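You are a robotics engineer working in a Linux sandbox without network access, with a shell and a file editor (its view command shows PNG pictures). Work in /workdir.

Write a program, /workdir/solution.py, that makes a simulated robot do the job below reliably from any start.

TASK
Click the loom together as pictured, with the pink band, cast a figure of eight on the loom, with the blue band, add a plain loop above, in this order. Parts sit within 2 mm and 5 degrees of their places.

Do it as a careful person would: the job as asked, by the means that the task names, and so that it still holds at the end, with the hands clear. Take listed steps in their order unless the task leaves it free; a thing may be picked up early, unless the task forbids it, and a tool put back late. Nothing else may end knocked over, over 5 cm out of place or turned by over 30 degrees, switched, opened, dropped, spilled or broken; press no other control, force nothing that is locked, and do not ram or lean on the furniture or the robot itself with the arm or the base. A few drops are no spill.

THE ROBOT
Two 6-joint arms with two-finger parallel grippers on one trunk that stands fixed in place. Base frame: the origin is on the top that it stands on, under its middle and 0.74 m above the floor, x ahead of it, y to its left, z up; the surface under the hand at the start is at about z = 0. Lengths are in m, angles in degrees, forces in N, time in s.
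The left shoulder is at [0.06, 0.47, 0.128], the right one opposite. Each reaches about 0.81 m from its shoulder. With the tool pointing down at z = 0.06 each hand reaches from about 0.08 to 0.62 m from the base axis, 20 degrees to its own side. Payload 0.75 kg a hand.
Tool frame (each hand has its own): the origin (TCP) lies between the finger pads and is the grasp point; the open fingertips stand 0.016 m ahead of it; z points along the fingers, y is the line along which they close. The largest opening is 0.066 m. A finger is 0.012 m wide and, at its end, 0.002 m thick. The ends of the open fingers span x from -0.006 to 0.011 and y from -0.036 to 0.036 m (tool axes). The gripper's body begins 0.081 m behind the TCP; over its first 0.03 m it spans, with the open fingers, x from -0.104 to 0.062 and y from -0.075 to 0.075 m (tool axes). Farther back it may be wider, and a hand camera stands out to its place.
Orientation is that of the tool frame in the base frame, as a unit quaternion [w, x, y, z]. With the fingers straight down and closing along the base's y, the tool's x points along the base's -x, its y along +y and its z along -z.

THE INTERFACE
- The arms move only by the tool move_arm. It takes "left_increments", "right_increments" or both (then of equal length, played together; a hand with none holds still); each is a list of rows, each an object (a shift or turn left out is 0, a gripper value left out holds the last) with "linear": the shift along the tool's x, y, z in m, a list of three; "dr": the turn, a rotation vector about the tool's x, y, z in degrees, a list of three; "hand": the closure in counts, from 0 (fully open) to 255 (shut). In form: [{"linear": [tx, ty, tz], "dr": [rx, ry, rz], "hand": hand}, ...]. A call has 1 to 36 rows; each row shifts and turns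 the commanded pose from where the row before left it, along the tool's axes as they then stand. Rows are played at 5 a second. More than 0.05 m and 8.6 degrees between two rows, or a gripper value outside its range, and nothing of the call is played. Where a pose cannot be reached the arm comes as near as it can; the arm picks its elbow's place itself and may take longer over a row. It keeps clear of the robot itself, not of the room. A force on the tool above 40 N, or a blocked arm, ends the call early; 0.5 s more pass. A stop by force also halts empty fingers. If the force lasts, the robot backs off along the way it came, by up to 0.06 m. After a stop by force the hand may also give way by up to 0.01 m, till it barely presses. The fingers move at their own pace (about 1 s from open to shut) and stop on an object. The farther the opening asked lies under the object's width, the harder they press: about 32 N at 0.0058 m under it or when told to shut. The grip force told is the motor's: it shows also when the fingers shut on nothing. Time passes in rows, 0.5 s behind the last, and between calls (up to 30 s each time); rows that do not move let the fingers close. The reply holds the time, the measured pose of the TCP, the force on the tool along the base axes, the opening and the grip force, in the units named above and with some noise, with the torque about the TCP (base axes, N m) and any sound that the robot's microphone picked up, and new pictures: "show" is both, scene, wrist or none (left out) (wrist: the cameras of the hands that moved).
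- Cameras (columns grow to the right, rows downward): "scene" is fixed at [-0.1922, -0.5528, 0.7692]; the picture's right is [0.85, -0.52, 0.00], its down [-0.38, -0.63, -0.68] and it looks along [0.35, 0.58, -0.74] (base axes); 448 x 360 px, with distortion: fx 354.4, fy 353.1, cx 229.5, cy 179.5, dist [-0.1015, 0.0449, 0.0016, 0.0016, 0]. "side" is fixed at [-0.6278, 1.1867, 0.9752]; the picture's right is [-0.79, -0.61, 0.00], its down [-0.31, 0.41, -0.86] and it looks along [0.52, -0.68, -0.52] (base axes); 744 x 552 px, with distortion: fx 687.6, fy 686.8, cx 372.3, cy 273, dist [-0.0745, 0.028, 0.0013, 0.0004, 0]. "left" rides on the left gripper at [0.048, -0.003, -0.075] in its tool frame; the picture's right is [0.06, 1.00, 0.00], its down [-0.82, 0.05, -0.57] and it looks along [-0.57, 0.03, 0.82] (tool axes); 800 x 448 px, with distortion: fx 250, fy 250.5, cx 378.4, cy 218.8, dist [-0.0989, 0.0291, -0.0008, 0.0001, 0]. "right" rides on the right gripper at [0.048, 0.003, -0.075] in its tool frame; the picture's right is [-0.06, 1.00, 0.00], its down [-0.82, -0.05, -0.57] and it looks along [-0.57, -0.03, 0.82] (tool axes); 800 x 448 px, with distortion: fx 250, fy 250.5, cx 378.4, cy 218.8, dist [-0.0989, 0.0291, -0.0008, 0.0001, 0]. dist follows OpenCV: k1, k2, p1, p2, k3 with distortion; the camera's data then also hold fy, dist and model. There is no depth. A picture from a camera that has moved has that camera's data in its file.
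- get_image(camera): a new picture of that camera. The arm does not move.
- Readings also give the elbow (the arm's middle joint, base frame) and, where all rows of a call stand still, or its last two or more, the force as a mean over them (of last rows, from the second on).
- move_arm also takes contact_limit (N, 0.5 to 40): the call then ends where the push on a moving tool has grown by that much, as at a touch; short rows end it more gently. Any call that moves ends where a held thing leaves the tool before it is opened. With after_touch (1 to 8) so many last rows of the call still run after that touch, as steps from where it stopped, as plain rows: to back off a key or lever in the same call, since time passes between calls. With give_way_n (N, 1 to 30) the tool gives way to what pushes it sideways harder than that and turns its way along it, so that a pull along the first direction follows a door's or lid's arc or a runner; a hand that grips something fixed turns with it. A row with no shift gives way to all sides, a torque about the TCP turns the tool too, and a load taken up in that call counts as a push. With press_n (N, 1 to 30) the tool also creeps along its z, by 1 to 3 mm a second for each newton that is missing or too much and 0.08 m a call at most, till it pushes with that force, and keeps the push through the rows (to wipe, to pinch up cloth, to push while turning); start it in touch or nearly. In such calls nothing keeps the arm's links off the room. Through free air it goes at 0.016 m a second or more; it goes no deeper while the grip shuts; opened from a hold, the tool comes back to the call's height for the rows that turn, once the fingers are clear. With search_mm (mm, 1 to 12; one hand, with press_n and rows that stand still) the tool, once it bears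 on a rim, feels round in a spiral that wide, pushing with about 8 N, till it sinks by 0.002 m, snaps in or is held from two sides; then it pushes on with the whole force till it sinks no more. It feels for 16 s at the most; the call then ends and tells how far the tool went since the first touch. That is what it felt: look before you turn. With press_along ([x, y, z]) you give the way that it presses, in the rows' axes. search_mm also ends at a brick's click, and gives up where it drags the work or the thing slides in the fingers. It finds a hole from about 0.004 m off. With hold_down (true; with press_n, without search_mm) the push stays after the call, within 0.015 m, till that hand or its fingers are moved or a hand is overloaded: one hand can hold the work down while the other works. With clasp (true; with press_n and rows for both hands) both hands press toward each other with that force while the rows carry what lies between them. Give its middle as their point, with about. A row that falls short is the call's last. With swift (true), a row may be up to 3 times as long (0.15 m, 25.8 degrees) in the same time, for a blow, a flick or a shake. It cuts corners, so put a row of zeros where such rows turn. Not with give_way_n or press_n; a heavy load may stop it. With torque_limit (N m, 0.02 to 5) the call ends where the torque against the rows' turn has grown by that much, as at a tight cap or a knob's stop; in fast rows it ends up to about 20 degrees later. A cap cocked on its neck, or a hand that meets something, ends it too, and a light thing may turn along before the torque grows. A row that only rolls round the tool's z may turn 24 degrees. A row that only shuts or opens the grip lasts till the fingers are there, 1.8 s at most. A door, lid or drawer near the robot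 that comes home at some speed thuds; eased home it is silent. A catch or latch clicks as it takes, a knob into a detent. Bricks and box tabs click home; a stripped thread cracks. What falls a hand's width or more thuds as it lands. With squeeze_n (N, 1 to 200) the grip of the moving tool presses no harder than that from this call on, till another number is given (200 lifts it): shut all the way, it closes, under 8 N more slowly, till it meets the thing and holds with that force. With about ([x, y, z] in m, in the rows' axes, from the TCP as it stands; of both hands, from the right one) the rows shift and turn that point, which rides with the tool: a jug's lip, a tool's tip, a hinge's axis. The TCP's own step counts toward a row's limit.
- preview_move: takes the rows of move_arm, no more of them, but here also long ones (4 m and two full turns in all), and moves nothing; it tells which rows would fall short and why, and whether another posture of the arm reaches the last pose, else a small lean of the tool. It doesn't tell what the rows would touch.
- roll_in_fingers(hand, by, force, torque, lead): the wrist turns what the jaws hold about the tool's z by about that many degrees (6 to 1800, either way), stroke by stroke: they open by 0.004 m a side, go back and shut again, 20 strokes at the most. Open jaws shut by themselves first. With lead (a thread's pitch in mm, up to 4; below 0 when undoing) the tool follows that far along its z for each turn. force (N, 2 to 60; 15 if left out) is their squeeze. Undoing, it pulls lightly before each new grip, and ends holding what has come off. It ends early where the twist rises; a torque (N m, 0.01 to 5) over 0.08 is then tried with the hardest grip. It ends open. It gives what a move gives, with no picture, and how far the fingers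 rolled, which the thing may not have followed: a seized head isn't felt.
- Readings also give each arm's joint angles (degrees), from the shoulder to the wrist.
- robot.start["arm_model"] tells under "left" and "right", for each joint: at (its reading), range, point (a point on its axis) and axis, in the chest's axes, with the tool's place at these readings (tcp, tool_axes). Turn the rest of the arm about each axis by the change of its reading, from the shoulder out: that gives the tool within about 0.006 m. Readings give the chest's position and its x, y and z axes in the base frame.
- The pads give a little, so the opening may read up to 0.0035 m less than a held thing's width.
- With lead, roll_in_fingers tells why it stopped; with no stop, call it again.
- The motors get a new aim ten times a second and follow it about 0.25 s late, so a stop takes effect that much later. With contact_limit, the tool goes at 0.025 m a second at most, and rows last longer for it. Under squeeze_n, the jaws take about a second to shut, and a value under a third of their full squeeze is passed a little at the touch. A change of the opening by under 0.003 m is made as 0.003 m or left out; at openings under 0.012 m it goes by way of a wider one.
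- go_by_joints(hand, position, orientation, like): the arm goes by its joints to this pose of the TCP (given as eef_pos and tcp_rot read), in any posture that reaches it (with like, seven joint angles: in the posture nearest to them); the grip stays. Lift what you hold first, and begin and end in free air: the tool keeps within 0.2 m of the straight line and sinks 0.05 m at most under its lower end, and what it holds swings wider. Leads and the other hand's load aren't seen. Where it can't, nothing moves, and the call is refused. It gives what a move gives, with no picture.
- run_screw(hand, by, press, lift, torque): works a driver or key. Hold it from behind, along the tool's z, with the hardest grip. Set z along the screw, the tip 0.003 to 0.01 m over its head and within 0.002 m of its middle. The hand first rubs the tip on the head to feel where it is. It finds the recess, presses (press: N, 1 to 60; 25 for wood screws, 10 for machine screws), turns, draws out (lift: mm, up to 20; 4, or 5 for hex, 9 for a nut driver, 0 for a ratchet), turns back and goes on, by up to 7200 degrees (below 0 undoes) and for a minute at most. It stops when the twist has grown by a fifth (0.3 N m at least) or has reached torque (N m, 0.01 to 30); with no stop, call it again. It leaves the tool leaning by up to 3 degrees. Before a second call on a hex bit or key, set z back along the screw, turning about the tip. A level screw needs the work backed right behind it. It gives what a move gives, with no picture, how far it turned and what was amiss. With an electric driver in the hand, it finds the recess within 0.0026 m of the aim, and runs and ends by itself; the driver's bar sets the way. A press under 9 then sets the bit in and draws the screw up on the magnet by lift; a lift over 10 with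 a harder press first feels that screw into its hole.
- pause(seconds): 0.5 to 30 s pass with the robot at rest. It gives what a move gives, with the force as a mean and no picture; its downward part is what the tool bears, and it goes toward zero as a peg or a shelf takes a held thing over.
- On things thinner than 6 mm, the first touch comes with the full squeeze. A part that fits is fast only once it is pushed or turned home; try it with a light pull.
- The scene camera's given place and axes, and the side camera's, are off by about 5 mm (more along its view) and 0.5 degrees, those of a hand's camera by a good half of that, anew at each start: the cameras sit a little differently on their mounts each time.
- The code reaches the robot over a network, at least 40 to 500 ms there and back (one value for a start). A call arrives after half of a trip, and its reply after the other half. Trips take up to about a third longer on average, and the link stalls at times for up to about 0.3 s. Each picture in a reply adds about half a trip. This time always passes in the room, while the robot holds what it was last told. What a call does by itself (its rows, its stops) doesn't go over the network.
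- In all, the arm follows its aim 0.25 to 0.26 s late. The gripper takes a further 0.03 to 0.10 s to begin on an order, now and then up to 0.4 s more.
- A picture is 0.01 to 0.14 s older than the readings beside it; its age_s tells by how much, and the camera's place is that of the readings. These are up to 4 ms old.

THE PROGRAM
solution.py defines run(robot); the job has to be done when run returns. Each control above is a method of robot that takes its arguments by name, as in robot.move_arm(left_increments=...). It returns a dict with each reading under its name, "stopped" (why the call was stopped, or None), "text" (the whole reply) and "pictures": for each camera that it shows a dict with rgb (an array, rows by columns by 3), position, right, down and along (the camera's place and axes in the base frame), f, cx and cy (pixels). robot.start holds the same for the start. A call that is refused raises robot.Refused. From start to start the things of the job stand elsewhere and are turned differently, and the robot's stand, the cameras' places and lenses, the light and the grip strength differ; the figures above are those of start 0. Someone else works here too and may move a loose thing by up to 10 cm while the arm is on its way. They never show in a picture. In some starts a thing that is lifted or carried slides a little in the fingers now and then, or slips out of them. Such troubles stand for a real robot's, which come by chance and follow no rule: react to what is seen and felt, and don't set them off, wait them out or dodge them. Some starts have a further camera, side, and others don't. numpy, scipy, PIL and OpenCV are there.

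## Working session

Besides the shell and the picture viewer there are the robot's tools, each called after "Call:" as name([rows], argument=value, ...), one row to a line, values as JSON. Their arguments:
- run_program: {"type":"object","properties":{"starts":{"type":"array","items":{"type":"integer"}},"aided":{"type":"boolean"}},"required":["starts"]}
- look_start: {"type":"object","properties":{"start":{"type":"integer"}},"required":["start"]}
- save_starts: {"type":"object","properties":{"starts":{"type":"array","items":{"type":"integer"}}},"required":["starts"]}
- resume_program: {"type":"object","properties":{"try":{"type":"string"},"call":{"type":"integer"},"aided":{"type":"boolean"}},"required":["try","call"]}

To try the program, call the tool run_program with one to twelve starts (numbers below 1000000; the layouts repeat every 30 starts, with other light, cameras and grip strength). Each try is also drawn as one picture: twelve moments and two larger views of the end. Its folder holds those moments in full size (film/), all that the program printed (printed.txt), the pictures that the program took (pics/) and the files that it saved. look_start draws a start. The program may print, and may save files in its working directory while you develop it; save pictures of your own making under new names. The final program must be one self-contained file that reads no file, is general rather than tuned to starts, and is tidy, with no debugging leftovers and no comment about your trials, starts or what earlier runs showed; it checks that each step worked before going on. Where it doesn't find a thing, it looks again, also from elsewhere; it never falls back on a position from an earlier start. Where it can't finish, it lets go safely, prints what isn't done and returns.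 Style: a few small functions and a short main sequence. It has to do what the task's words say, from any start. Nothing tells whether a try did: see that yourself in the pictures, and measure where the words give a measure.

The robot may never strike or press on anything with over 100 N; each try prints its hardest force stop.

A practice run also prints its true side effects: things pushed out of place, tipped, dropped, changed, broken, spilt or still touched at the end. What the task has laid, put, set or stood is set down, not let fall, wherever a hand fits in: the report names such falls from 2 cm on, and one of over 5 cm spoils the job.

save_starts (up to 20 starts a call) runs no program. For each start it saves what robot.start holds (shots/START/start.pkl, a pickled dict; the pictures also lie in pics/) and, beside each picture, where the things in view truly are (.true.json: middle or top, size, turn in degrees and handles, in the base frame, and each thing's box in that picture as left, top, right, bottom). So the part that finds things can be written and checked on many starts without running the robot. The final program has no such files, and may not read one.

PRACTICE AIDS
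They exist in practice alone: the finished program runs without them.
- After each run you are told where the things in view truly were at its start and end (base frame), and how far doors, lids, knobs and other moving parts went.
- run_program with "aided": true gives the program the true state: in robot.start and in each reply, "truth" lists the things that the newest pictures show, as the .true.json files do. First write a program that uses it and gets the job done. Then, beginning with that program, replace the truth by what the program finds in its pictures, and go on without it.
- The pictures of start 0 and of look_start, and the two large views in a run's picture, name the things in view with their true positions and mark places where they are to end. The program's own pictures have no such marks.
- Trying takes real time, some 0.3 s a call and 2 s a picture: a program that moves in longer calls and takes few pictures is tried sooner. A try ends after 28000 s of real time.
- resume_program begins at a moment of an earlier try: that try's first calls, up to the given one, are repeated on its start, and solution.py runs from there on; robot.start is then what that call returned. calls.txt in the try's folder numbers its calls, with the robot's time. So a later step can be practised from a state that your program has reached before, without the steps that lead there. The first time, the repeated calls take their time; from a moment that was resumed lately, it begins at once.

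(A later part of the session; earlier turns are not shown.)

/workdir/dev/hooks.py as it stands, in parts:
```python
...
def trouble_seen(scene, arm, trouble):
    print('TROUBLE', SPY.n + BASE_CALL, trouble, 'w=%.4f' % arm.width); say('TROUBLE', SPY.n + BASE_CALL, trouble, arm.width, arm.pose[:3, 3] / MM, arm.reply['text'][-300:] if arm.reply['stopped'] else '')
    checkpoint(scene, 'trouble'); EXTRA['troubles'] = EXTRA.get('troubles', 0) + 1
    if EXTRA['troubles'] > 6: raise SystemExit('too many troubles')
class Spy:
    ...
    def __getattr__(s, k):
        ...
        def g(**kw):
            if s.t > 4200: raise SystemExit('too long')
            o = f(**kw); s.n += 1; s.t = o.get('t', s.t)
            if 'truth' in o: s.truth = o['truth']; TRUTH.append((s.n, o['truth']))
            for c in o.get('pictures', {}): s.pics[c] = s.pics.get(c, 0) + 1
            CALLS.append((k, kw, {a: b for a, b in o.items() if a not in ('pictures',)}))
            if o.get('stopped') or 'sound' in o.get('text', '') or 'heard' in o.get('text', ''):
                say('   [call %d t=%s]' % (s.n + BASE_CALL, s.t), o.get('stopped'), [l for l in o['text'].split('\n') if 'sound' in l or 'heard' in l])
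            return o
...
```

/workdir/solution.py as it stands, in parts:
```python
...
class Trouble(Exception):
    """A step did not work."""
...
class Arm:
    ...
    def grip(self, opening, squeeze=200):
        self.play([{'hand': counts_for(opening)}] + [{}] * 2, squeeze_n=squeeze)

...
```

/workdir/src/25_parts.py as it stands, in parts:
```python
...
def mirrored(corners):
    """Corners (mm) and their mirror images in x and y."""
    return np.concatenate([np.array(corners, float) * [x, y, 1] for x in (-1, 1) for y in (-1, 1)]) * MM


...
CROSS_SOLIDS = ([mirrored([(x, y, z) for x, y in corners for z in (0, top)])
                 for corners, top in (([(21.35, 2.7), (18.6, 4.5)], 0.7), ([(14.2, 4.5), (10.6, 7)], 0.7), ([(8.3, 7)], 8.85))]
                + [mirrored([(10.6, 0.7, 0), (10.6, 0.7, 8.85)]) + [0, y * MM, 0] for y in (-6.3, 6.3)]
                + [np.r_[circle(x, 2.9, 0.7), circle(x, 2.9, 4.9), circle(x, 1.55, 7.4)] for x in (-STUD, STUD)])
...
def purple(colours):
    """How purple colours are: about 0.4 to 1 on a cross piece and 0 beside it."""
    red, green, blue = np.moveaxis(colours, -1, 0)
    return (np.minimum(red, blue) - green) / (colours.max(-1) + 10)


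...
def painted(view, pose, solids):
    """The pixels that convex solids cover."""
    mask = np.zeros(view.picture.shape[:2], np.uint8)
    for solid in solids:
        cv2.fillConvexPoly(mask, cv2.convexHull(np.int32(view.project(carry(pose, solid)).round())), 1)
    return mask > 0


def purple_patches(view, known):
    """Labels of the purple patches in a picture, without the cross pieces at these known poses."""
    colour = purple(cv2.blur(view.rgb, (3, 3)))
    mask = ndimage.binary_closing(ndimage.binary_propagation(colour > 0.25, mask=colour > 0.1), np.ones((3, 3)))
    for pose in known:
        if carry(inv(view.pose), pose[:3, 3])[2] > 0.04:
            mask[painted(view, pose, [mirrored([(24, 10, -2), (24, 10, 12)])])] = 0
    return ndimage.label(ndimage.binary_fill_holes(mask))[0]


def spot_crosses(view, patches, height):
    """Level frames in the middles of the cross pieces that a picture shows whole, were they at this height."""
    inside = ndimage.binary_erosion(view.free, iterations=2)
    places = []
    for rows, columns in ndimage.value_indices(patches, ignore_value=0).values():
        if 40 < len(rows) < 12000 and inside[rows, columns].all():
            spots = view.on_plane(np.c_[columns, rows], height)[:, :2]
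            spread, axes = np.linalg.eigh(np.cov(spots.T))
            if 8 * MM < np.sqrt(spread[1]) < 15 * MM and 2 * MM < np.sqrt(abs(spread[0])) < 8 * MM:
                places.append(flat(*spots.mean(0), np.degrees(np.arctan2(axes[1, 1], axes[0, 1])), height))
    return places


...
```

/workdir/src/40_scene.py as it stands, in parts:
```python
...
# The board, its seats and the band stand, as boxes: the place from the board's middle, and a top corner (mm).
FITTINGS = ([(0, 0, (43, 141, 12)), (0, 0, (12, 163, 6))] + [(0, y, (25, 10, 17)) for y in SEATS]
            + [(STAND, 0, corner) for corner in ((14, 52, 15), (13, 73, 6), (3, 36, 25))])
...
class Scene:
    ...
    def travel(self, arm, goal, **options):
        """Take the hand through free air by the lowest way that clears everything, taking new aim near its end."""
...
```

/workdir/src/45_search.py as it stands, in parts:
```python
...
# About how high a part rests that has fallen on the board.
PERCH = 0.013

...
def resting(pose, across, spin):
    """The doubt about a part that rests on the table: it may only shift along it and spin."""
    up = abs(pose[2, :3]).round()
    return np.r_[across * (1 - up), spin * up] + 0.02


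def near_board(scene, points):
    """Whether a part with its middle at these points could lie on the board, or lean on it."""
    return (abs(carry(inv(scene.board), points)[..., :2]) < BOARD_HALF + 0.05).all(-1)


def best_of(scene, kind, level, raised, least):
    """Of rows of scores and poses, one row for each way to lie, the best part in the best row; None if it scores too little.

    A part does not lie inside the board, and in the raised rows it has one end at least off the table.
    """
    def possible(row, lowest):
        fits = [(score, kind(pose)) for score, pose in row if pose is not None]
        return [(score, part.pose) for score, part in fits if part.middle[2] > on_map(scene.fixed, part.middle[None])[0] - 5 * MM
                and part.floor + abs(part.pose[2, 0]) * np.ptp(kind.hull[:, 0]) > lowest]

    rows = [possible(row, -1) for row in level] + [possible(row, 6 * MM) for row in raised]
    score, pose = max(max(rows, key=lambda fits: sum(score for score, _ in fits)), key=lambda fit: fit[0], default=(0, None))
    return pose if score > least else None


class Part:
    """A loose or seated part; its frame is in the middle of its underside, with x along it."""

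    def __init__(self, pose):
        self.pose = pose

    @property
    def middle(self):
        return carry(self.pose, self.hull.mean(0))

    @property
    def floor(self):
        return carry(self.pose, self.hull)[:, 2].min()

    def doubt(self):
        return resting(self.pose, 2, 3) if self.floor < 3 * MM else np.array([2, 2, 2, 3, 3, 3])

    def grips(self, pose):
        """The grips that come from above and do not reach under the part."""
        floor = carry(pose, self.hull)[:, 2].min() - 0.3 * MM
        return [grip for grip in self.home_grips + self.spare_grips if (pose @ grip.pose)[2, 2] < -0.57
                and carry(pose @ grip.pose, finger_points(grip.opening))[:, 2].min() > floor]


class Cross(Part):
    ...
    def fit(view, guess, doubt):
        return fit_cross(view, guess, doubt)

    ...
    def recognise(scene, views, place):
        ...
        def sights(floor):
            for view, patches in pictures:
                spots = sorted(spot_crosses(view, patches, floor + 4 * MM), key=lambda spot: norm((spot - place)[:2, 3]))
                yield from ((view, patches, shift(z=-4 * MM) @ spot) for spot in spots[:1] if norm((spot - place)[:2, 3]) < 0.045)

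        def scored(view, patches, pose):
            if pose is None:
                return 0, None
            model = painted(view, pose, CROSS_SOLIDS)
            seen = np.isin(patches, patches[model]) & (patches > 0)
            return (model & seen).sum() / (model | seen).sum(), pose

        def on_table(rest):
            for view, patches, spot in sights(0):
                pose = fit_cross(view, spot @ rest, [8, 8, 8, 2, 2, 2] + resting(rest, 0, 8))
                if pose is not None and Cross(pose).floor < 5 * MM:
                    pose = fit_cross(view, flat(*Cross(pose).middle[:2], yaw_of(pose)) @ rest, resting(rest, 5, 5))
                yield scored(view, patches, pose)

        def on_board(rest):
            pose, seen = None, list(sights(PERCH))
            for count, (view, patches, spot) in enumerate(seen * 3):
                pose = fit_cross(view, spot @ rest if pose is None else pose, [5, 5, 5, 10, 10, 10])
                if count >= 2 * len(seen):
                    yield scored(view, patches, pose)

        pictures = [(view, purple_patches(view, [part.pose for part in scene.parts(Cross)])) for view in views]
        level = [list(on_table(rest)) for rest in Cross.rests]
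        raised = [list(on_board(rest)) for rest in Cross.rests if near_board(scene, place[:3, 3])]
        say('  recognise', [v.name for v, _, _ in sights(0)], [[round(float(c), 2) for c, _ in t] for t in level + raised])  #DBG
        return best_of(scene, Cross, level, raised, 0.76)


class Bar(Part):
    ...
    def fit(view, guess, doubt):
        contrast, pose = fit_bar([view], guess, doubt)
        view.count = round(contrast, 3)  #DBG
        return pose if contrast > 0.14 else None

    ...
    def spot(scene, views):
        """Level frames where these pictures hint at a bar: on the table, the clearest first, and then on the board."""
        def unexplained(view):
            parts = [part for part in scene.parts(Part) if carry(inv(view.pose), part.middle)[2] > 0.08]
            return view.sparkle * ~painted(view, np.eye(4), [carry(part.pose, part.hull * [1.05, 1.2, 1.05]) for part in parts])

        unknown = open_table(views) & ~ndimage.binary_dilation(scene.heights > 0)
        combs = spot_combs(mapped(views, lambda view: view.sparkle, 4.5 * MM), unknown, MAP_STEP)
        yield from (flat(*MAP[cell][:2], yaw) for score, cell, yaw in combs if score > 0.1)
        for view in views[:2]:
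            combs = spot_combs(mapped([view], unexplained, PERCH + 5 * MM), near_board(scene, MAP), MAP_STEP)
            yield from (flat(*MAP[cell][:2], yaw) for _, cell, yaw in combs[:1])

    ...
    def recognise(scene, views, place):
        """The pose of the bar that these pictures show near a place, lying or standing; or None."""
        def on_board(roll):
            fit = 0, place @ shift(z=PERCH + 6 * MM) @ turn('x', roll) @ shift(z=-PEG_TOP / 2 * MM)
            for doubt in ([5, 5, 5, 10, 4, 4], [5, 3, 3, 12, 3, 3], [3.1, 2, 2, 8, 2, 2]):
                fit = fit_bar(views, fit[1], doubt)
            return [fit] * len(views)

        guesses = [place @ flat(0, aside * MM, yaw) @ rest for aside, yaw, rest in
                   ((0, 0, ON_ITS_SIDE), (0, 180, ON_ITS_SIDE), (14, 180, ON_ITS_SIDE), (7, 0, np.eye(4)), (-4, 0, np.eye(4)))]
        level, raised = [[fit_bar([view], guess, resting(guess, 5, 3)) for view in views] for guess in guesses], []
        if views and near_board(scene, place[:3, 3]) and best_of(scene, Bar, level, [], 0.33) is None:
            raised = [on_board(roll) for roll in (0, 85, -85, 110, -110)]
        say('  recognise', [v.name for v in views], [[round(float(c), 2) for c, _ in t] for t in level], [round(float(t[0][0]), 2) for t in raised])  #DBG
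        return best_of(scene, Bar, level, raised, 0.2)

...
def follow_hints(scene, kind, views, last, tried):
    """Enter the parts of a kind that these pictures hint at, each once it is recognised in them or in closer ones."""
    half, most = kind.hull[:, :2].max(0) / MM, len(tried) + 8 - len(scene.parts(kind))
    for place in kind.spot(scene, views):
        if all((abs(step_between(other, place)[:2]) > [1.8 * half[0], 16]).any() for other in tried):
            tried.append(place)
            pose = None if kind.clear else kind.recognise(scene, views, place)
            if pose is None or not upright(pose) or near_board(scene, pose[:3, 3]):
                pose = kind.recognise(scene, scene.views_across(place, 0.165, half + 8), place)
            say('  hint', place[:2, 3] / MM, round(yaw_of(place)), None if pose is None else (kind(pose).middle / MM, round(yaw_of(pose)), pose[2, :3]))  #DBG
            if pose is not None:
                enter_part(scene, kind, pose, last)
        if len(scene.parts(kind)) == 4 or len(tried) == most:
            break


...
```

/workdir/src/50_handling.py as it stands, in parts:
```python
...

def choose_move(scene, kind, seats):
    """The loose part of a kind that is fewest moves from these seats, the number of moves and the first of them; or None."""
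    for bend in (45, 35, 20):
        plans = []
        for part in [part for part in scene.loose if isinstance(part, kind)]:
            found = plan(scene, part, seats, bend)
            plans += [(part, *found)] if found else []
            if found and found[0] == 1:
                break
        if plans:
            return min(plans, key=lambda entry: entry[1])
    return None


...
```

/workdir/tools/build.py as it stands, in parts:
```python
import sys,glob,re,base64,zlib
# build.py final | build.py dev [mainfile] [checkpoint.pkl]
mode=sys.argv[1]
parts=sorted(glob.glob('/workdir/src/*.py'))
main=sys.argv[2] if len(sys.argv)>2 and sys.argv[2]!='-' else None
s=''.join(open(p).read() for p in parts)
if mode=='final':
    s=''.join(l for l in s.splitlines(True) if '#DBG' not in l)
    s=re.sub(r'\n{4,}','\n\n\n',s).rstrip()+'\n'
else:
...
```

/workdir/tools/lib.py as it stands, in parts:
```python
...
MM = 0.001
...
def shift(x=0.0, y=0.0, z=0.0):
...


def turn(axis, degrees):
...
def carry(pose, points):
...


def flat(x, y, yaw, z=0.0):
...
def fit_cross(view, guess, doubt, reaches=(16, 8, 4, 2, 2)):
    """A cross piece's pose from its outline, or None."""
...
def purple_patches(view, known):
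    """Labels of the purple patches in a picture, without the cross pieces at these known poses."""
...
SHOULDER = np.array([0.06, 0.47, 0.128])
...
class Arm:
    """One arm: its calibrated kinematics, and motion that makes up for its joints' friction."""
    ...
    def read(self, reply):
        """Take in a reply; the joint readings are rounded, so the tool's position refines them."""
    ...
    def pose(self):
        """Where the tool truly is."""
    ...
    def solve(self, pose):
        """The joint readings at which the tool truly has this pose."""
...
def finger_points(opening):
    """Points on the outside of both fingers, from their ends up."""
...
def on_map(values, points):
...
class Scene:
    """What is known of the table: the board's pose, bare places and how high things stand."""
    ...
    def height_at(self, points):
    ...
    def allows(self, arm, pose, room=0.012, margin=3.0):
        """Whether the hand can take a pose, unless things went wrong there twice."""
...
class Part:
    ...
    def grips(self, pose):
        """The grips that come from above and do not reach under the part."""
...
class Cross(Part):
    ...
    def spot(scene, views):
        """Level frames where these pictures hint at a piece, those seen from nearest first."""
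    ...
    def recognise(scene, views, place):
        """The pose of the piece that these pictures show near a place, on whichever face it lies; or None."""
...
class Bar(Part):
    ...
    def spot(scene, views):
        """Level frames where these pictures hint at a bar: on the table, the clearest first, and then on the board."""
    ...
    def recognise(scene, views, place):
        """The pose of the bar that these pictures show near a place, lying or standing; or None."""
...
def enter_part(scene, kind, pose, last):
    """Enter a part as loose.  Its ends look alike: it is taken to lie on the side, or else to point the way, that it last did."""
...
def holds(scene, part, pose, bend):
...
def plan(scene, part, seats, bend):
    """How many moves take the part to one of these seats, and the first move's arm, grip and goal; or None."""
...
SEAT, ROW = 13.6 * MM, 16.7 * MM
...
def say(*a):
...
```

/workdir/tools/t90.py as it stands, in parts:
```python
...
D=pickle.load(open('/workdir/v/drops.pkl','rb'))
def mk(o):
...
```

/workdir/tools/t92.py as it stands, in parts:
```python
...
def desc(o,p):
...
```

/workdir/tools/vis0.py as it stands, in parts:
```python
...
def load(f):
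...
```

```bash
cd /workdir/tools; cat > t96.py <<'EOF'
from t90 import *
Scene.permits=lambda *a: True
B=pickle.load(open('/workdir/v/drop_bars.pkl','rb'))
fn='/workdir/v/drop_crosses.pkl'
if not os.path.exists(fn):
    C={}
    for i,o in enumerate(D):
        if o['kind']=='Cross':
            sc=mk(o); c=carry(o['F'],o['truth']['centre']); H=Cross.spot(sc,o['far'])
            C[i]=[Cross.recognise(sc,o['near'],min(H,key=lambda h:norm((h[:3,3]-c)[:2])))] if H else [None]
    pickle.dump(C,open(fn,'wb'))
B.update(pickle.load(open(fn,'rb')))
def arms(o):
    A={v.arm.side:v.arm for v in o['far']+o['near']}
    a=list(A.values())[0]
    for side,s in (('left',1),('right',-1)):
        if side not in A:
            b=Arm.__new__(Arm); b.__dict__.update(a.__dict__); b.side,b.sign,b.shoulder=side,s,SHOULDER*[1,s,1]; b.stand=np.eye(4); b.offsets=np.zeros(6); A[side]=b
    return [A['left'],A['right']]
if __name__=='__main__':
 for i,o in enumerate(D):
    p=B[i][0]
    if p is None or o['truth']['centre'][2]<0.01: continue
    sc=mk(o); sc.arms=arms(o); sc.failed=[]; sc.sides=(-.62,.62); kind=getattr(lib,o['kind'])
    enter_part(sc,kind,p,o.get('at',p)); part=sc.loose[-1]
    seat=flat(0,-0.09,0,SEAT) if kind is Cross else flat(-ROW,0.06,-90,SEAT)
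    seats=[sc.board@seat@turn('z',y) for y in kind.ways]; t=time.time()
    for bend in (45,35,20):
        r=plan(sc,part,seats,bend)
        if r: break
    G=part.grips(part.pose)
    print(i,o['kind'],o['truth']['tilt'],'floor %.1f'%(part.floor/MM),'grips',len(G),'holds',len(list(holds(sc,part,part.pose,20))),bend,r and (r[0],r[1][0].side,[k for k,g in enumerate(kind.home_grips+kind.spare_grips) if g is r[1][1]],'tips z %.1f'%(carry(part.pose@r[1][1].pose,finger_points(r[1][1].opening))[:,2].min()/MM)),'%.0fs'%(time.time()-t))
EOF
python t96.py
```

```text
0 Bar 108 floor 7.9 grips 20 holds 21 45 (3, 'left', [29], 'tips z 11.3') 1s
1 Cross 0 floor 11.5 grips 20 holds 25 45 (1, 'right', [0], 'tips z 17.3') 0s
2 Cross 90 floor 8.6 grips 4 holds 0 20 None 0s
4 Cross 0 floor 9.7 grips 20 holds 28 45 (1, 'right', [0], 'tips z 14.8') 0s
7 Cross 12 floor 13.7 grips 20 holds 14 45 (1, 'right', [0], 'tips z 18.6') 0s
8 Cross 19 floor 11.4 grips 22 holds 2 45 (2, 'right', [16], 'tips z 17.0') 0s
9 Bar 77 floor 13.6 grips 25 holds 22 45 (2, 'right', [27], 'tips z 20.3') 0s
10 Cross 21 floor 10.4 grips 22 holds 1 45 (2, 'right', [17], 'tips z 16.4') 0s
12 Bar 107 floor 5.9 grips 15 holds 4 45 (3, 'left', [49], 'tips z 9.7') 1s
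13 Bar 0 floor 10.0 grips 17 holds 17 45 (1, 'left', [0], 'tips z 11.3') 0s
15 Cross 11 floor 12.3 grips 20 holds 12 45 (1, 'right', [0], 'tips z 17.9') 0s
16 Bar 111 floor -3.2 grips 15 holds 23 45 (3, 'left', [8], 'tips z 7.5') 0s
17 Cross 21 floor 11.6 grips 22 holds 15 45 (1, 'right', [0], 'tips z 16.0') 0s
18 Cross 16 floor 6.6 grips 5 holds 0 20 None 0s
20 Cross 90 floor 6.4 grips 4 holds 0 20 None 0s
```

```bash
cd /workdir && python - <<'EOF'
p='src/45_search.py'; s=open(p).read()
old=s[s.index('def best_of('):s.index('class Part:')]
new='''def best_of(scene, kind, level, raised, least):
    """Of rows of scores and poses, one row for each way to lie, the best pose in the best row; None if it scores too little.

    A pose counts unless it is inside the board; in the raised rows, it also has to be off the table.
    """
    def possible(pose):
        middle = kind(pose).middle
        return middle[2] > on_map(scene.fixed, middle[None])[0] - 5 * MM

    def lifted(pose):
        points = carry(pose, kind.hull * [0.9, 0.9, 1])
        sunk = np.minimum(on_map(scene.fixed, points), PERCH) - points[:, 2]
        return shift(z=np.clip(sunk.max(), 0, 5 * MM)) @ pose

    rows = [[(score, pose) for score, pose in row if pose is not None and possible(pose)] for row in level]
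    rows += [[(score, lifted(pose)) for score, pose in row if pose is not None and kind(pose).raised] for row in raised]
    score, pose = max(max(rows, key=lambda fits: sum(score for score, _ in fits)), key=lambda fit: fit[0], default=(0, None))
    return pose if score > least else None


'''
s=s.replace(old,new)
s=s.replace('''    def doubt(self):
        return resting(self.pose, 2, 3) if self.floor < 3 * MM else np.array([2, 2, 2, 3, 3, 3])
''','''    @property
    def raised(self):
        """Whether one end at least is off the table."""
        return self.floor + abs(self.pose[2, 0]) * np.ptp(self.hull[:, 0]) > 5 * MM

    def doubt(self):
        return np.array([2, 2, 1.5, 3, 2, 3]) if self.raised else resting(self.pose, 2, 3)
''')
s=s.replace('PERCH = 0.013','PERCH = 0.012')
s=s.replace("if pose is not None and Cross(pose).floor < 5 * MM:","if pose is not None and Cross(pose).floor < 5 * MM:")
s=s.replace('PERCH + 6 * MM','PERCH + 7 * MM').replace('PERCH + 5 * MM','PERCH + 6 * MM')
open(p,'w').write(s)
p='src/50_handling.py'; s=open(p).read()
old=s[s.index('def choose_move('):s.index('            found = plan(')]
new='''def choose_move(scene, kind, seats):
    """The loose part of a kind that is fewest moves from these seats, the number of moves and the first of them; or None.

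    A part that has fallen on the board comes first.
    """
    loose = [part for part in scene.loose if isinstance(part, kind)]
    for parts, bend in product(([part for part in loose if part.raised], loose), (45, 35, 20)):
        plans = []
        for part in parts:
'''
s=s.replace(old,new)
open(p,'w').write(s)
EOF
python tools/build.py lib; cd tools; rm ../v/drop_crosses.pkl; python t94.py > /tmp/a.txt & python -c "import t96"; wait; python t96.py
```

```text
0 Bar 108 floor 7.9 grips 20 holds 21 45 (3, 'left', [29], 'tips z 11.3') 1s
1 Cross 0 floor 11.5 grips 20 holds 25 45 (1, 'right', [0], 'tips z 17.2') 0s
2 Cross 90 floor 9.1 grips 4 holds 0 20 None 0s
4 Cross 0 floor 9.9 grips 20 holds 28 45 (1, 'right', [0], 'tips z 15.0') 0s
7 Cross 12 floor 13.7 grips 20 holds 14 45 (1, 'right', [0], 'tips z 18.6') 0s
8 Cross 19 floor 11.9 grips 20 holds 4 45 (2, 'right', [16], 'tips z 17.3') 0s
9 Bar 77 floor 13.6 grips 25 holds 22 45 (2, 'right', [27], 'tips z 20.3') 0s
10 Cross 21 floor 11.8 grips 22 holds 5 45 (2, 'left', [16], 'tips z 17.4') 0s
12 Bar 107 floor 8.5 grips 15 holds 30 45 (3, 'left', [29], 'tips z 11.2') 1s
13 Bar 0 floor 11.9 grips 17 holds 19 45 (1, 'left', [0], 'tips z 13.1') 0s
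15 Cross 11 floor 12.3 grips 20 holds 12 45 (1, 'right', [0], 'tips z 17.8') 0s
16 Bar 111 floor -1.2 grips 15 holds 27 45 (3, 'left', [4], 'tips z 6.4') 0s
17 Cross 21 floor 11.3 grips 4 holds 0 20 None 0s
18 Cross 16 floor 10.8 grips 20 holds 13 45 (1, 'right', [0], 'tips z 17.8') 0s
20 Cross 90 floor 6.4 grips 4 holds 0 20 None 0s
```

```bash
cd /workdir && python - <<'EOF'
p='src/45_search.py'; s=open(p).read()
s=s.replace("if pose is not None and Cross(pose).floor < 5 * MM:","if pose is not None:")
open(p,'w').write(s)
EOF
python tools/build.py lib; cd tools; cat > t97.py <<'EOF'
from t92 import *
old=lib.best_of
def bo(scene,kind,level,raised,least):
    print('   level',[[round(float(s),2) for s,_ in r] for r in level]); print('   raised',[' '.join('%.2f'%s for s,_ in r)+desc(o,r[-1][1]) for r in raised]); return old(scene,kind,level,raised,least)
lib.best_of=bo
for i in map(int,sys.argv[1:]):
    o=D[i]; sc=mk(o); c=carry(o['F'],o['truth']['centre']); H=Cross.spot(sc,o['far'])
    print(i,o['truth']['tilt'],[(inv(flat(*c[:2],o['truth']['yaw']-90,c[2]))@v.pose)[:3,3]/MM for v in o['near']])
    print('  =>',desc(o,Cross.recognise(sc,o['near'],min(H,key=lambda h:norm((h[:3,3]-c)[:2])))))
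EOF
python t97.py 2 20 8 10 > /tmp/a.txt & python t97.py 17 18 15 7; wait; cat /tmp/a.txt
```

```text
17 21 [array([  -0.18, -116.55,  112.26]), array([-49.05, 105.24, 111.44])]
   level [[0.78, 0.75], [0.82, 0.62], [0.58, 0.79], [0.59, 0.63]]
   raised ['0.86 0.79(11.8 -10.1 -16.2 y11 t21)', '0.00 0.63(0.9 -3.9 -5.2 y-21 t103)', '0.86 0.79(12.0 -10.2 -16.4 y11 t21)', '0.86 0.80(3.8 -2.5 -5.3 y0 t38)']
  => (-0.1 1.7 -1.6 y-2 t75)
18 16 [array([  -0.88, -118.07,  111.32]), array([ -0.41, 117.15, 110.67])]
   level [[0.78, 0.79], [0.68, 0.66], [0.83, 0.86], [0.69, 0.64]]
   raised ['0.93 0.92(-0.5 0.1 -2.0 y-4 t10)', '0.72 0.00None', '0.90 0.66(-5.3 3.4 3.1 y6 t108)', '0.76 0.57(-0.4 -0.3 0.1 y4 t163)']
  => (0.9 -1.3 -0.4 y-6 t17)
15 11 [array([  -1.18, -116.06,  107.99]), array([  0.69, 116.49, 112.3 ])]
   level [[0.83, 0.82], [0.59, 0.85], [0.89, 0.68], [0.62, 0.69]]
   raised ['0.88 0.91(-0.2 -1.1 -0.6 y2 t15)', '0.61 0.89(-0.7 -2.2 0.6 y11 t98)', '0.89 0.72(-2.6 -13.1 11.8 y13 t56)', '0.89 0.72(-2.6 -13.3 11.9 y13 t56)']
  => (-0.2 -1.1 -0.6 y2 t15)
7 12 [array([   0.31, -115.77,  105.91]), array([  0.97, 116.84, 110.73])]
   level [[0.79, 0.81], [0.65, 0.85], [0.85, 0.63], [0.6, 0.67]]
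   raised ['0.92 0.83(0.2 -0.4 -1.0 y2 t16)', '0.66 0.81(0.4 -1.6 0.3 y14 t98)', '0.38 0.64(3.7 -10.8 9.4 y20 t103)', '0.00 0.65(1.4 -9.5 7.7 y3 t145)']
  => (-0.3 1.3 -1.5 y-2 t8)
2 90 [array([115.37,  -0.54, 108.87]), array([-115.6 ,    1.26,  112.95])]
   level [[0.72, 0.63], [0.62, 0.65], [0.77, 0.78], [0.61, 0.78]]
   raised ['0.87 0.74(-4.5 -8.3 8.2 y73 t17)', '0.77 0.72(2.2 2.2 -4.3 y-86 t97)', '0.89 0.90(0.1 0.1 -1.5 y-88 t92)', '0.81 0.88(0.4 1.7 -2.7 y87 t178)']
  => (0.1 0.1 -1.0 y-88 t92)
20 90 [array([  -0.02, -116.27,  114.44]), array([  0.71, 117.22, 112.48])]
   level [[0.81, 0.66], [0.67, 0.65], [0.84, 0.84], [0.66, 0.85]]
   raised ['0.88 0.68(2.8 2.5 -2.5 y-40 t11)', '0.62 0.86(-2.8 4.2 -6.8 y-44 t164)', '0.92 0.90(-1.3 1.1 -2.7 y-41 t89)', '0.81 0.88(-3.1 4.7 -7.2 y-40 t179)']
  => (2.5 -1.5 -1.5 y-38 t93)
8 19 [array([   0.74, -116.67,  110.17]), array([  1.43, 117.7 , 111.38])]
   level [[0.79, 0.81], [0.69, 0.84], [0.83, 0.6], [0.69, 0.64]]
   raised ['0.94 0.88(-0.6 -0.2 -2.1 y0 t14)', '0.78 0.88(-0.8 1.0 -3.7 y1 t76)', '0.94 0.88(-0.6 -0.2 -2.1 y0 t14)', '0.79 0.59(-1.7 0.6 -2.9 y18 t159)']
  => (-0.1 -1.0 -3.0 y-0 t16)
10 21 [array([  49.67, -105.85,  110.84]), array([-49.53, 105.54, 107.43])]
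   level [[0.74, 0.81], [0.69, 0.84], [0.77, 0.63], [0.59, 0.63]]
   raised ['0.94 0.88(-0.3 -1.0 -1.1 y-1 t16)', '0.94 0.88(-0.4 -1.0 -1.2 y-2 t16)', '0.91 0.66(-3.5 -16.8 14.2 y-16 t119)', '0.78 0.64(-0.4 -0.8 -1.3 y-2 t165)']
  => (-0.4 -1.2 -2.6 y1 t17)
```

```bash
cd /workdir && python - <<'EOF'
p='src/45_search.py'; s=open(p).read()
old=s[s.index("        def on_board(rest):"):s.index("        say('  recognise', [v.name for v, _, _ in sights(0)]")]
new='''        def on_board(roll):
            seen = list(sights(PERCH + 3 * MM))
            for view, patches, spot in seen:
                guess = spot @ shift(z=4 * MM) @ turn('x', roll * np.sign(spot[:3, 0] @ place[:3, 0])) @ shift(z=-4.4 * MM)
                pose = fit_cross(view, guess, [2, 2, 2, 3, 5, 8])
                for other, _, _ in seen * 2:
                    pose = None if pose is None else fit_cross(other, pose, [2, 2, 2, 6, 6, 6], (8, 4, 2))
                yield [scored(view, patches, None if pose is None else fit_cross(view, pose, [1, 1, 1, 0.5, 0.5, 0.5], (4, 2))) for view, patches, _ in seen]

        pictures = [(view, purple_patches(view, [part.pose for part in scene.parts(Cross)])) for view in views]
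        level = [list(on_table(rest)) for rest in Cross.rests]
        raised = [row for roll in (0, 20, -20, 90, -90, 180) if near_board(scene, place[:3, 3]) for row in on_board(roll)]
'''
s=s.replace(old,new)
open(p,'w').write(s)
EOF
python tools/build.py lib; cd tools; sed -i "s/print('   level',\[\[round(float(s),2) for s,_ in r\] for r in level\]); print('   raised',\[' '.join('%.2f'%s for s,_ in r)+desc(o,r\[-1\]\[1\]) for r in raised\])/print('   raised',[' '.join('%.2f'%s for s,_ in r)+desc(o,r[-1][1]) for r in sorted(raised,key=lambda r:-sum(s for s,_ in r))[:4]])/" t97.py; time (python t97.py 2 20 8 10 1 4 > /tmp/a.txt & python t97.py 17 18 15 7 14 5 11; wait); cat /tmp/a.txt
```

```text
17 21 [array([  -0.18, -116.55,  112.26]), array([-49.05, 105.24, 111.44])]
   raised ['0.85 0.94(2.3 -1.5 -4.8 y2 t18)', '0.85 0.94(2.2 -1.5 -4.8 y2 t18)', '0.85 0.94(2.2 -1.5 -4.7 y2 t18)', '0.85 0.94(2.2 -1.5 -4.8 y2 t18)']
  => (2.3 -1.5 -2.5 y2 t18)
18 16 [array([  -0.88, -118.07,  111.32]), array([ -0.41, 117.15, 110.67])]
   raised ['0.93 0.92(-0.5 0.1 -2.0 y-4 t10)', '0.93 0.92(-0.5 0.1 -2.0 y-4 t10)', '0.93 0.92(-0.5 0.1 -2.0 y-4 t10)', '0.93 0.92(-0.6 0.1 -2.0 y-4 t10)']
  => (0.6 -0.6 -0.9 y-3 t12)
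15 11 [array([  -1.18, -116.06,  107.99]), array([  0.69, 116.49, 112.3 ])]
   raised ['0.89 0.91(-0.3 -1.0 -0.6 y1 t14)', '0.89 0.91(-0.3 -1.0 -0.7 y1 t14)', '0.89 0.91(-0.2 -1.1 -0.6 y2 t14)', '0.89 0.91(-0.2 -1.1 -0.6 y2 t14)']
  => (-0.3 -1.0 -0.6 y1 t14)
7 12 [array([   0.31, -115.77,  105.91]), array([  0.97, 116.84, 110.73])]
   raised ['0.91 0.83(0.2 -0.4 -1.1 y2 t16)', '0.91 0.83(0.2 -0.3 -1.1 y2 t16)', '0.91 0.83(0.2 -0.4 -1.0 y2 t16)', '0.91 0.83(0.2 -0.3 -1.1 y2 t16)']
  => (-0.6 2.6 -0.4 y1 t14)
14 56 [array([  -1.23, -115.82,  112.3 ]), array([ -0.24, 117.63, 111.29])]
   raised ['0.38(1.2 -0.8 -0.6 y4 t31)', '0.36(0.9 -0.6 -0.5 y2 t61)', '0.36(1.7 -12.0 10.8 y-4 t14)', '0.35(1.7 -7.7 7.3 y-5 t10)']
  => None
5 180 [array([   0.42, -117.88,  127.68]), array([  0.45, 117.76, 126.65])]
   raised ['0.94 0.93(0.1 -0.8 -3.0 y1 t179)', '0.94 0.93(0.1 -0.8 -3.0 y1 t179)', '0.66 0.78(2.0 1.7 0.6 y-3 t123)', '0.75 0.64(-1.5 -1.1 -1.0 y-5 t122)']
  => (1.5 1.0 -0.6 y0 t180)
11 90 [array([  -1.24, -117.07,  124.43]), array([ -0.13, 114.99, 123.9 ])]
   raised ['0.89 0.94(-0.8 -0.7 -2.9 y-5 t89)', '0.88 0.94(-0.8 -0.6 -2.9 y-5 t89)', '0.88 0.94(-0.8 -0.6 -2.9 y-5 t89)', '0.68 0.88(2.3 0.8 0.8 y-5 t32)']
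  => (1.3 0.5 -0.0 y-8 t90)
2 90 [array([115.37,  -0.54, 108.87]), array([-115.6 ,    1.26,  112.95])]
   raised ['0.89 0.90(0.1 0.2 -1.5 y-87 t92)', '0.89 0.90(0.1 0.2 -1.6 y-87 t92)', '0.74 0.81(0.2 1.2 -1.0 y87 t163)', '0.74 0.76(-0.3 0.2 0.5 y88 t158)']
  => (0.1 0.2 -0.8 y-87 t92)
20 90 [array([  -0.02, -116.27,  114.44]), array([  0.71, 117.22, 112.48])]
   raised ['0.92 0.91(-1.0 0.9 -2.4 y-41 t89)', '0.92 0.90(-1.1 1.0 -2.5 y-41 t89)', '0.81 0.81(2.1 -1.5 1.4 y-45 t31)', '0.79 0.80(3.9 -2.1 2.8 y-43 t32)']
  => (0.5 -0.1 -2.0 y-40 t89)
8 19 [array([   0.74, -116.67,  110.17]), array([  1.43, 117.7 , 111.38])]
   raised ['0.94 0.88(-0.5 -0.2 -2.1 y0 t14)', '0.94 0.88(-0.5 -0.3 -2.0 y0 t14)', '0.94 0.88(-0.5 -0.2 -2.0 y0 t14)', '0.94 0.88(-0.5 -0.3 -2.0 y0 t14)']
  => (-0.2 -0.8 -2.7 y0 t14)
10 21 [array([  49.67, -105.85,  110.84]), array([-49.53, 105.54, 107.43])]
   raised ['0.94 0.88(-0.4 -0.8 -1.3 y-1 t16)', '0.94 0.88(-0.4 -0.9 -1.3 y-1 t16)', '0.94 0.88(-0.4 -0.8 -1.3 y-1 t16)', '0.94 0.88(-0.4 -0.9 -1.3 y-1 t16)']
  => (-0.3 -1.2 -3.0 y-0 t16)
1 0 [array([117.58,  -0.36, 114.8 ]), array([-116.56,    0.47,  115.78])]
   raised ['0.90 0.90(-2.2 -0.5 -0.5 y-2 t7)', '0.90 0.90(-2.2 -0.5 -0.5 y-2 t8)', '0.87 0.88(-1.9 -0.2 -0.8 y1 t8)', '0.87 0.88(-2.0 -0.2 -0.8 y1 t8)']
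  => (-2.2 -0.5 -0.5 y-2 t7)
4 0 [array([  -0.44, -117.32,  114.92]), array([  0.29, 117.  , 115.68])]
   raised ['0.93 0.93(0.5 1.3 -0.8 y-2 t3)', '0.93 0.93(0.5 1.3 -0.8 y-2 t3)', '0.93 0.93(0.5 1.3 -0.8 y-2 t3)', '0.93 0.93(0.5 1.3 -0.8 y-2 t3)']
  => (0.3 -0.8 -1.5 y-0 t1)
real	0m33.148s
user	1m3.174s
sys	0m0.368s
```

```bash
cd /workdir && python - <<'EOF'
p='src/45_search.py'; s=open(p).read()
old=s[s.index("        def on_board(roll):\n            seen"):s.index("        say('  recognise', [v.name for v, _, _ in sights(0)]")]
new='''        def on_board(roll, start):
            pose = start @ shift(z=4 * MM) @ turn('x', roll) @ shift(z=-4 * MM)
            for view, patches, _ in perched * 3:
                pose = None if pose is None else fit_cross(view, pose, [2, 2, 2, 5, 5, 6])
                yield scored(view, patches, pose)

        pictures = [(view, purple_patches(view, [part.pose for part in scene.parts(Cross)])) for view in views]
        perched = list(sights(PERCH + 3 * MM)) if near_board(scene, place[:3, 3]) else []
        level = [list(on_table(rest)) for rest in Cross.rests]
        raised = [list(on_board(roll, spot))[-len(perched):] for roll in (0, 20, -20, 90, -90, 180) for _, _, spot in perched]
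'''
s=s.replace(old,new)
s=s.replace("model = painted(view, pose, CROSS_SOLIDS)\n","model = painted(view, pose, CROSS_SOLIDS) & (patches >= 0)\n").replace("(model & seen).sum() / (model | seen).sum(), pose","(model & seen).sum() / max((model | seen).sum(), 1), pose")
open(p,'w').write(s)
p='src/25_parts.py'; s=open(p).read()
old=s[s.index("def purple_patches("):s.index("def spot_crosses(")]
new='''def purple_patches(view, known):
    """Labels of the purple patches in a picture, and -1 round the cross pieces at these known poses."""
    colour = purple(cv2.blur(view.rgb, (3, 3)))
    mask = ndimage.binary_closing(ndimage.binary_propagation(colour > 0.25, mask=colour > 0.1), np.ones((3, 3)))
    taken = painted(view, np.eye(4), [carry(pose, mirrored([(24, 10, -2), (24, 10, 12)]))
                                      for pose in known if carry(inv(view.pose), pose[:3, 3])[2] > 0.04])
    return np.where(taken, -1, ndimage.label(ndimage.binary_fill_holes(mask & ~taken))[0])


'''
s=s.replace(old,new).replace("ndimage.value_indices(patches, ignore_value=0)","ndimage.value_indices(np.maximum(patches, 0), ignore_value=0)")
open(p,'w').write(s)
EOF
python tools/build.py lib; cd tools; time (python t97.py 2 20 8 10 1 4 > /tmp/a.txt & python t97.py 17 18 15 7 14 5 11 >/tmp/b.txt; wait); cat /tmp/a.txt /tmp/b.txt | grep -v raised | cut -c1-60; grep -A1 '^14' /tmp/b.txt; rm ../v/drop_crosses.pkl; python t96.py
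```

```text
2 90 [array([115.37,  -0.54, 108.87]), array([-115.6 ,    1.
  => (0.1 0.2 -1.0 y-88 t92)
20 90 [array([  -0.02, -116.27,  114.44]), array([  0.71, 11
  => (1.6 -0.8 -1.8 y-39 t91)
8 19 [array([   0.74, -116.67,  110.17]), array([  1.43, 117
  => (-0.2 -1.0 -2.9 y1 t17)
10 21 [array([  49.67, -105.85,  110.84]), array([-49.53, 10
  => (-0.5 -1.5 -2.4 y2 t16)
1 0 [array([117.58,  -0.36, 114.8 ]), array([-116.56,    0.4
  => (2.3 0.0 0.1 y1 t9)
4 0 [array([  -0.44, -117.32,  114.92]), array([  0.29, 117.
  => (0.5 1.3 -0.8 y-2 t4)
17 21 [array([  -0.18, -116.55,  112.26]), array([-49.05, 10
  => (1.8 -1.0 -2.6 y2 t18)
18 16 [array([  -0.88, -118.07,  111.32]), array([ -0.41, 11
  => (0.8 -1.1 -0.5 y-6 t17)
15 11 [array([  -1.18, -116.06,  107.99]), array([  0.69, 11
  => (-0.2 -1.1 -0.6 y2 t14)
7 12 [array([   0.31, -115.77,  105.91]), array([  0.97, 116
  => (-0.3 1.4 -1.4 y-2 t8)
14 56 [array([  -1.23, -115.82,  112.3 ]), array([ -0.24, 11
  => (0.2 -0.4 -0.9 y-2 t60)
5 180 [array([   0.42, -117.88,  127.68]), array([  0.45, 11
  => (1.5 1.0 -0.6 y0 t180)
11 90 [array([  -1.24, -117.07,  124.43]), array([ -0.13, 11
  => (1.3 0.5 -0.0 y-8 t90)
14 56 [array([  -1.23, -115.82,  112.3 ]), array([ -0.24, 117.63, 111.29])]
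   raised ['0.88(0.2 -0.4 -0.9 y-2 t60)', '0.86(0.1 -0.0 -1.3 y12 t148)', '0.82(0.8 -9.8 8.7 y22 t119)', '0.79(1.2 -0.8 -0.6 y4 t31)']
0 Bar 108 floor 7.9 grips 20 holds 21 45 (3, 'left', [29], 'tips z 11.3') 1s
1 Cross 0 floor 10.6 grips 20 holds 20 45 (2, 'left', [8], 'tips z 12.2') 0s
2 Cross 90 floor 9.1 grips 4 holds 0 20 None 0s
4 Cross 0 floor 10.5 grips 20 holds 37 45 (1, 'right', [0], 'tips z 16.6') 0s
7 Cross 12 floor 13.7 grips 20 holds 14 45 (1, 'right', [0], 'tips z 18.6') 0s
8 Cross 19 floor 11.6 grips 22 holds 4 45 (2, 'right', [16], 'tips z 17.2') 0s
9 Bar 77 floor 13.6 grips 25 holds 22 45 (2, 'right', [27], 'tips z 20.3') 0s
10 Cross 21 floor 11.7 grips 22 holds 10 45 (2, 'right', [14], 'tips z 16.9') 0s
12 Bar 107 floor 8.5 grips 15 holds 30 45 (3, 'left', [29], 'tips z 11.2') 1s
13 Bar 0 floor 11.9 grips 17 holds 19 45 (1, 'left', [0], 'tips z 13.1') 0s
14 Cross 56 floor 10.1 grips 4 holds 8 45 (2, 'left', [11], 'tips z 12.0') 0s
15 Cross 11 floor 12.4 grips 20 holds 12 45 (1, 'right', [0], 'tips z 18.0') 0s
16 Bar 111 floor -1.2 grips 15 holds 27 45 (3, 'left', [4], 'tips z 6.4') 0s
17 Cross 21 floor 11.8 grips 20 holds 3 45 (2, 'left', [16], 'tips z 17.2') 0s
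18 Cross 16 floor 10.9 grips 20 holds 13 45 (1, 'right', [0], 'tips z 17.7') 0s
20 Cross 90 floor 9.2 grips 4 holds 0 20 None 0s
real	0m44.286s
user	1m20.710s
sys	0m0.433s
```

```bash
cd /workdir/tools; python - <<'EOF'
from t96 import *
for i in (2,20):
    o=D[i]; sc=mk(o); sc.arms=arms(o); sc.failed=[]; sc.sides=(-.62,.62); p=B[i][0]; part=Cross(p)
    print(np.unique(on_map(sc.fixed,carry(p,Cross.hull))), (inv(sc.board)@p)[:3].round(3))
    for g in part.grips(p):
        f=carry(p@g.pose,finger_points(g.opening)); d=sc.height_at(f)-f[:,2]; k=d.argmax()
        print(' grip',[k for k,x in enumerate(Cross.home_grips+Cross.spare_grips) if x is g],'pen %.1f'%(d[k]/MM),carry(inv(sc.board),f[k])/MM,[(a.solve(p@g.pose).round(),sc.allows(a,p@g.pose)) for a in sc.arms])
EOF
```

```text
[0.   0.01 0.02] [[-0.95 -0.06 -0.31  0.02]
 [ 0.31  0.06 -0.95 -0.1 ]
 [ 0.08 -1.   -0.04  0.02]]
 grip [20] pen 2.9 [ -2.82 -96.07  14.07] [(array([nan, nan, nan, nan, nan, nan]), False), (array([ 58.,  11., 136., 132.,  16.,  37.]), np.True_)]
 grip [21] pen 2.9 [ -2.82 -96.07  14.07] [(array([nan, nan, nan, nan, nan, nan]), False), (array([  58.,   11.,  136.,  130.,   15., -141.]), np.True_)]
 grip [24] pen 0.8 [ -2.24 -94.87  16.24] [(array([ 59.,  39.,  81.,  51.,  45., -81.]), np.True_), (array([ 65.,  56.,  47.,  -3., 117., 169.]), False)]
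 grip [25] pen 0.8 [ -2.24 -94.87  16.24] [(array([59., 39., 82., 52., 45., 98.]), np.True_), (array([ 65.,  58.,  45.,  -3., 118., -11.]), np.True_)]
[0.01] [[-0.96  0.03  0.28  0.01]
 [-0.28  0.03 -0.96 -0.06]
 [-0.04 -1.   -0.02  0.02]]
 grip [20] pen 2.0 [-16.81 -80.37  15.03] [(array([nan, nan, nan, nan, nan, nan]), False), (array([ 50.,  20., 119.,  81.,  37.,  59.]), np.True_)]
 grip [21] pen 0.7 [-17.21 -79.19  16.33] [(array([nan, nan, nan, nan, nan, nan]), False), (array([  50.,   20.,  118.,   80.,   37., -119.]), np.True_)]
 grip [24] pen -2.2 [-15.72 -66.49  12.21] [(array([ 69.,  24., 108.,  23.,   4., -27.]), False), (array([ 75.,  58.,  42., -21., 116., 147.]), np.True_)]
 grip [25] pen -2.2 [-15.72 -66.49  12.21] [(array([ 69.,  24., 109.,  30.,   3., 145.]), False), (array([ 75.,  60.,  40., -21., 117., -33.]), np.False_)]
```

```bash
cd /workdir && sed -i 's/(0, y, (25, 10, 17)) for y in SEATS/(0, y, (25, 10, 14)) for y in SEATS/' src/40_scene.py && cat tools/build.py | head -50 && sed -i "s/if EXTRA\['troubles'\] > 6:/if EXTRA['troubles'] > MOST[0]:/; s/if s.t > 4200:/if s.t > MOST[1]:/; s/^VAR = /MOST = [6, 4200]; VAR = /" dev/hooks.py && cat > dev/m20.py <<'EOF'
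_insert = insert
DROPPED = set()
def insert(scene, arm, part, grip, held, seat):
    MOST[:] = 12, 6500
    k = len(scene.seated); rng = np.random.default_rng(int(abs(scene.board[0, 3]) * 1e7) + k)
    if k in (1, 3, 5, 7) and k not in DROPPED:
        DROPPED.add(k)
        at = shift(*rng.uniform(-1, 1, 2) * 0.014, rng.uniform(0.025, 0.05)) @ seat @ turn('z', rng.uniform(-25, 25)) @ turn('x', rng.uniform(-12, 12))
        scene.travel(arm, at @ inv(held))
        arm.grip(0.03); arm.grip(0)
        raise Trouble('test drop')
    return _insert(scene, arm, part, grip, held, seat)
EOF
python tools/build.py dev dev/m20.py && python tools/build.py lib && tail -5 solution.py
```

```text
import sys,glob,re,base64,zlib
# build.py final | build.py dev [mainfile] [checkpoint.pkl]
mode=sys.argv[1]
parts=sorted(glob.glob('/workdir/src/*.py'))
main=sys.argv[2] if len(sys.argv)>2 and sys.argv[2]!='-' else None
s=''.join(open(p).read() for p in parts)
if mode=='final':
    s=''.join(l for l in s.splitlines(True) if '#DBG' not in l)
    s=re.sub(r'\n{4,}','\n\n\n',s).rstrip()+'\n'
else:
    if main: s+='\n'+open(main).read()
    s+=open('/workdir/dev/hooks.py').read()
    if len(sys.argv)>3:
        s+="\nSTATE=%r\nBASE_CALL=%d\n"%(base64.b64encode(zlib.compress(open(sys.argv[3],'rb').read())).decode(),int(re.findall(r'ck_(\d+)',sys.argv[3])[0]))
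    else: s+="\nSTATE=None\nBASE_CALL=0\n"
import dis,builtins
code=compile(s,'solution.py','exec'); G={}; exec(code,G)
def walk(c):
    for i in dis.get_instructions(c):
        if i.opname=='LOAD_GLOBAL' and i.argval not in G and not hasattr(builtins,i.argval) and i.argval!='SPY': print('UNDEFINED',i.argval,c.co_name)
    for k in c.co_consts:
        if hasattr(k,'co_code'): walk(k)
walk(code)
open('/workdir/solution.py' if mode!='lib' else '/workdir/tools/lib.py','w').write(s)
    pickle.dump(dict(trace=TRACE, views=vs, calls=CALLS, extra=EXTRA, truth=TRUTH), open('log.pkl', 'wb'))
    print('cpu %.0f calls %d t %.0f' % (time.process_time() - t0, SPY.n, SPY.t))

STATE=None
BASE_CALL=0
```

Call:
run_program(starts=[19], aided=true)

```text
start 19: the program ran to its end; ended at 984 s after 801 calls; force stops 0; side effects: none; picture: runs/052_start19/film.png
truly, at the start (base frame, m): cross piece middle [0.258, -0.261, 0.005], turned 171.0 degrees; cross piece middle [0.366, -0.104, 0.005], turned 75.0 degrees; cross piece middle [0.089, -0.312, 0.005], turned 36.0 degrees; cross piece middle [0.067, -0.078, 0.005], turned -24.0 degrees; peg bar middle [0.317, -0.017, 0.004], turned 92.0 degrees; peg bar middle [0.369, 0.119, 0.004], turned -70.0 degrees; peg bar middle [0.266, 0.376, 0.004], turned 28.0 degrees; peg bar middle [0.303, 0.258, 0.004], turned -80.0 degrees; loom board middle [0.235, 0.02, 0.009], turned -90.0 degrees; cast-on chart middle [0.499, -0.2, 0.089], turned -90.0 degrees; leaflet middle [0.554, 0.246, 0.133], turned -91.0 degrees; notebook middle [0.535, -0.54, 0.007], turned -82.0 degrees
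truly, at the end (base frame, m): cross piece middle [0.235, 0.11, 0.019], turned 90.0 degrees; cross piece middle [0.225, 0.072, 0.017], turned -90.0 degrees; cross piece middle [0.235, 0.05, 0.019], turned 89.0 degrees; cross piece middle [0.235, -0.01, 0.019], turned -90.0 degrees; peg bar middle [0.317, -0.017, 0.004], turned 92.0 degrees; peg bar middle [0.369, 0.119, 0.004], turned -70.0 degrees; peg bar middle [0.266, 0.376, 0.004], turned 28.0 degrees; peg bar middle [0.303, 0.258, 0.004], turned -80.0 degrees; loom board middle [0.235, 0.02, 0.009], turned -90.0 degrees; notebook middle [0.535, -0.54, 0.007], turned -82.0 degrees; cast-on chart middle [0.499, -0.2, 0.089], turned -90.0 degrees; leaflet middle [0.554, 0.246, 0.133], turned -91.0 degrees
TROUBLE 312 test drop w=0.0000
Stopped, as no cross piece is within reach. Not done: cross piece 4, peg bar 1, peg bar 2, peg bar 3, peg bar 4, the pink figure of eight, the blue loop.
cpu 286 calls 801 t 919
```

```bash
cd /workdir && grep -n -A200 'TROUBLE' runs/052_start19/dbg.txt | grep -v -e push -e ' down' -e tweak -e landed -e 'in hand' -e '\[call' | cut -c1-230 | head -70
```

```text
48:TROUBLE 312 test drop 0.0 [226.03  45.44  55.36] 
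49-  ck trouble 312
50- search [array([0.22, 0.05])]
51-  recognise ['l24', 'l25'] [[0.67, 0.64], [0.73, 0.77], [0.77, 0.65], [0.74, 0.77], [0.69, 0.75], [0.71, 0.75], [0.69, 0.75], [0.69, 0.75], [0.82, 0.78], [0.81, 0.55], [0.8, 0.85], [0.82, 0.85], [0.82, 0.78], [0.82, 0.78], [0.8
52-  recognise ['l26', 'l27'] [[0.6, 0.65], [0.72, 0.73], [0.63, 0.75], [0.71, 0.77], [0.67, 0.71], [0.72, 0.69], [0.77, 0.54], [0.71, 0.69], [0.0, 0.0], [0.68, 0.79], [0.84, 0.8], [0.84, 0.8], [0.78, 0.84], [0.78, 0.84], [0.86, 0
53-  hint [225.19  57.46] 175 (array([225.03,  70.03,  16.52]), 176, array([-0.01,  0.  , -1.  ]))
55-cross piece 2 right [  83.37 -310.71] -> [160. -12.] -60.0 tilt 30.0 J3 142.0 420
56-  located r20 212 [ 0.09 -0.05 -0.01  0.    0.   -0.01]
59-  gripped 0.0132 [ 0.23  0.58 -0.8   0.02  0.08 -0.09] [ 0.23 -0.37 -0.29]
61-  put [ 0.63 -0.72  1.51  0.18 -0.2  -0.15] [-0.2 -4.7  2.4]
63-cross piece 1 left [159.51 -12.57] -> [235.67  48.04] -1.0 tilt 0.0 J3 78.0 485
64-  located l28 221 [-0.04  0.54 -0.   -0.    0.    0.02]
66-  gripped 0.0127 [ 0.57 -0.49 -0.32 -0.16  0.61 -0.13] [0.17 0.57 0.43]
80-  seated True l30 227 [-0.23  0.02  1.15  0.98  0.7  -0.53]
81-  ck before cross piece 3 522
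82-cross piece 2 right [ 65.59 -77.19] -> [160. -28.] -60.0 tilt 30.0 J3 130.0 581
83-  located r22 215 [ 0.48 -0.14 -0.01 -0.    0.    0.21]
85-  gripped 0.0135 [ 0.11  0.08 -0.1  -0.    0.03  0.  ] [0.02 0.17 1.04]
87-  put [ 0.04 -0.08  1.44  0.19 -0.62 -0.16] [-0.9 -0.4  5.2]
89-cross piece 1 right [160.29 -28.66] -> [234.72 -11.95] -1.0 tilt 0.0 J3 92.0 645
90-  located r24 219 [ 0.16  0.38 -0.01 -0.    0.    0.44]
92-  gripped 0.0127 [-1.22  0.08  0.08  0.4  -0.93 -0.33] [-0.2  -0.48  0.1 ]
109-  seated True r27 217 [-0.06  0.09  0.36 -0.58  0.93 -0.46]
110-  ck before cross piece 4 689
111-NO PLAN [array([225.03,  70.03,  16.52])]
112-  ck no plan 725
113- search [array([0.23, 0.07])]
114-  recognise ['l31', 'l32'] [[0.0, 0.0], [0.62, 0.83], [0.79, 0.0], [0.79, 0.83], [0.72, 0.77], [0.74, 0.78], [0.7, 0.84], [0.71, 0.76], [0.84, 0.74], [0.84, 0.74], [0.76, 0.87], [0.76, 0.88], [0.84, 0.74], [0.84, 0.74], [0.85,
115-  recognise ['l33', 'l34'] [[0.66, 0.56], [0.79, 0.59], [0.65, 0.8], [0.8, 0.77], [0.91, 0.61], [0.91, 0.61], [0.91, 0.75], [0.91, 0.61], [0.65, 0.86], [0.65, 0.86], [0.91, 0.62], [0.91, 0.61], [0.77, 0.88], [0.63, 0.56], [0.9
116-  hint [224.27  59.47] -177 (array([225.81,  69.75,  17.12]), 180, array([-0.02, -0.06, -1.  ]))
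```

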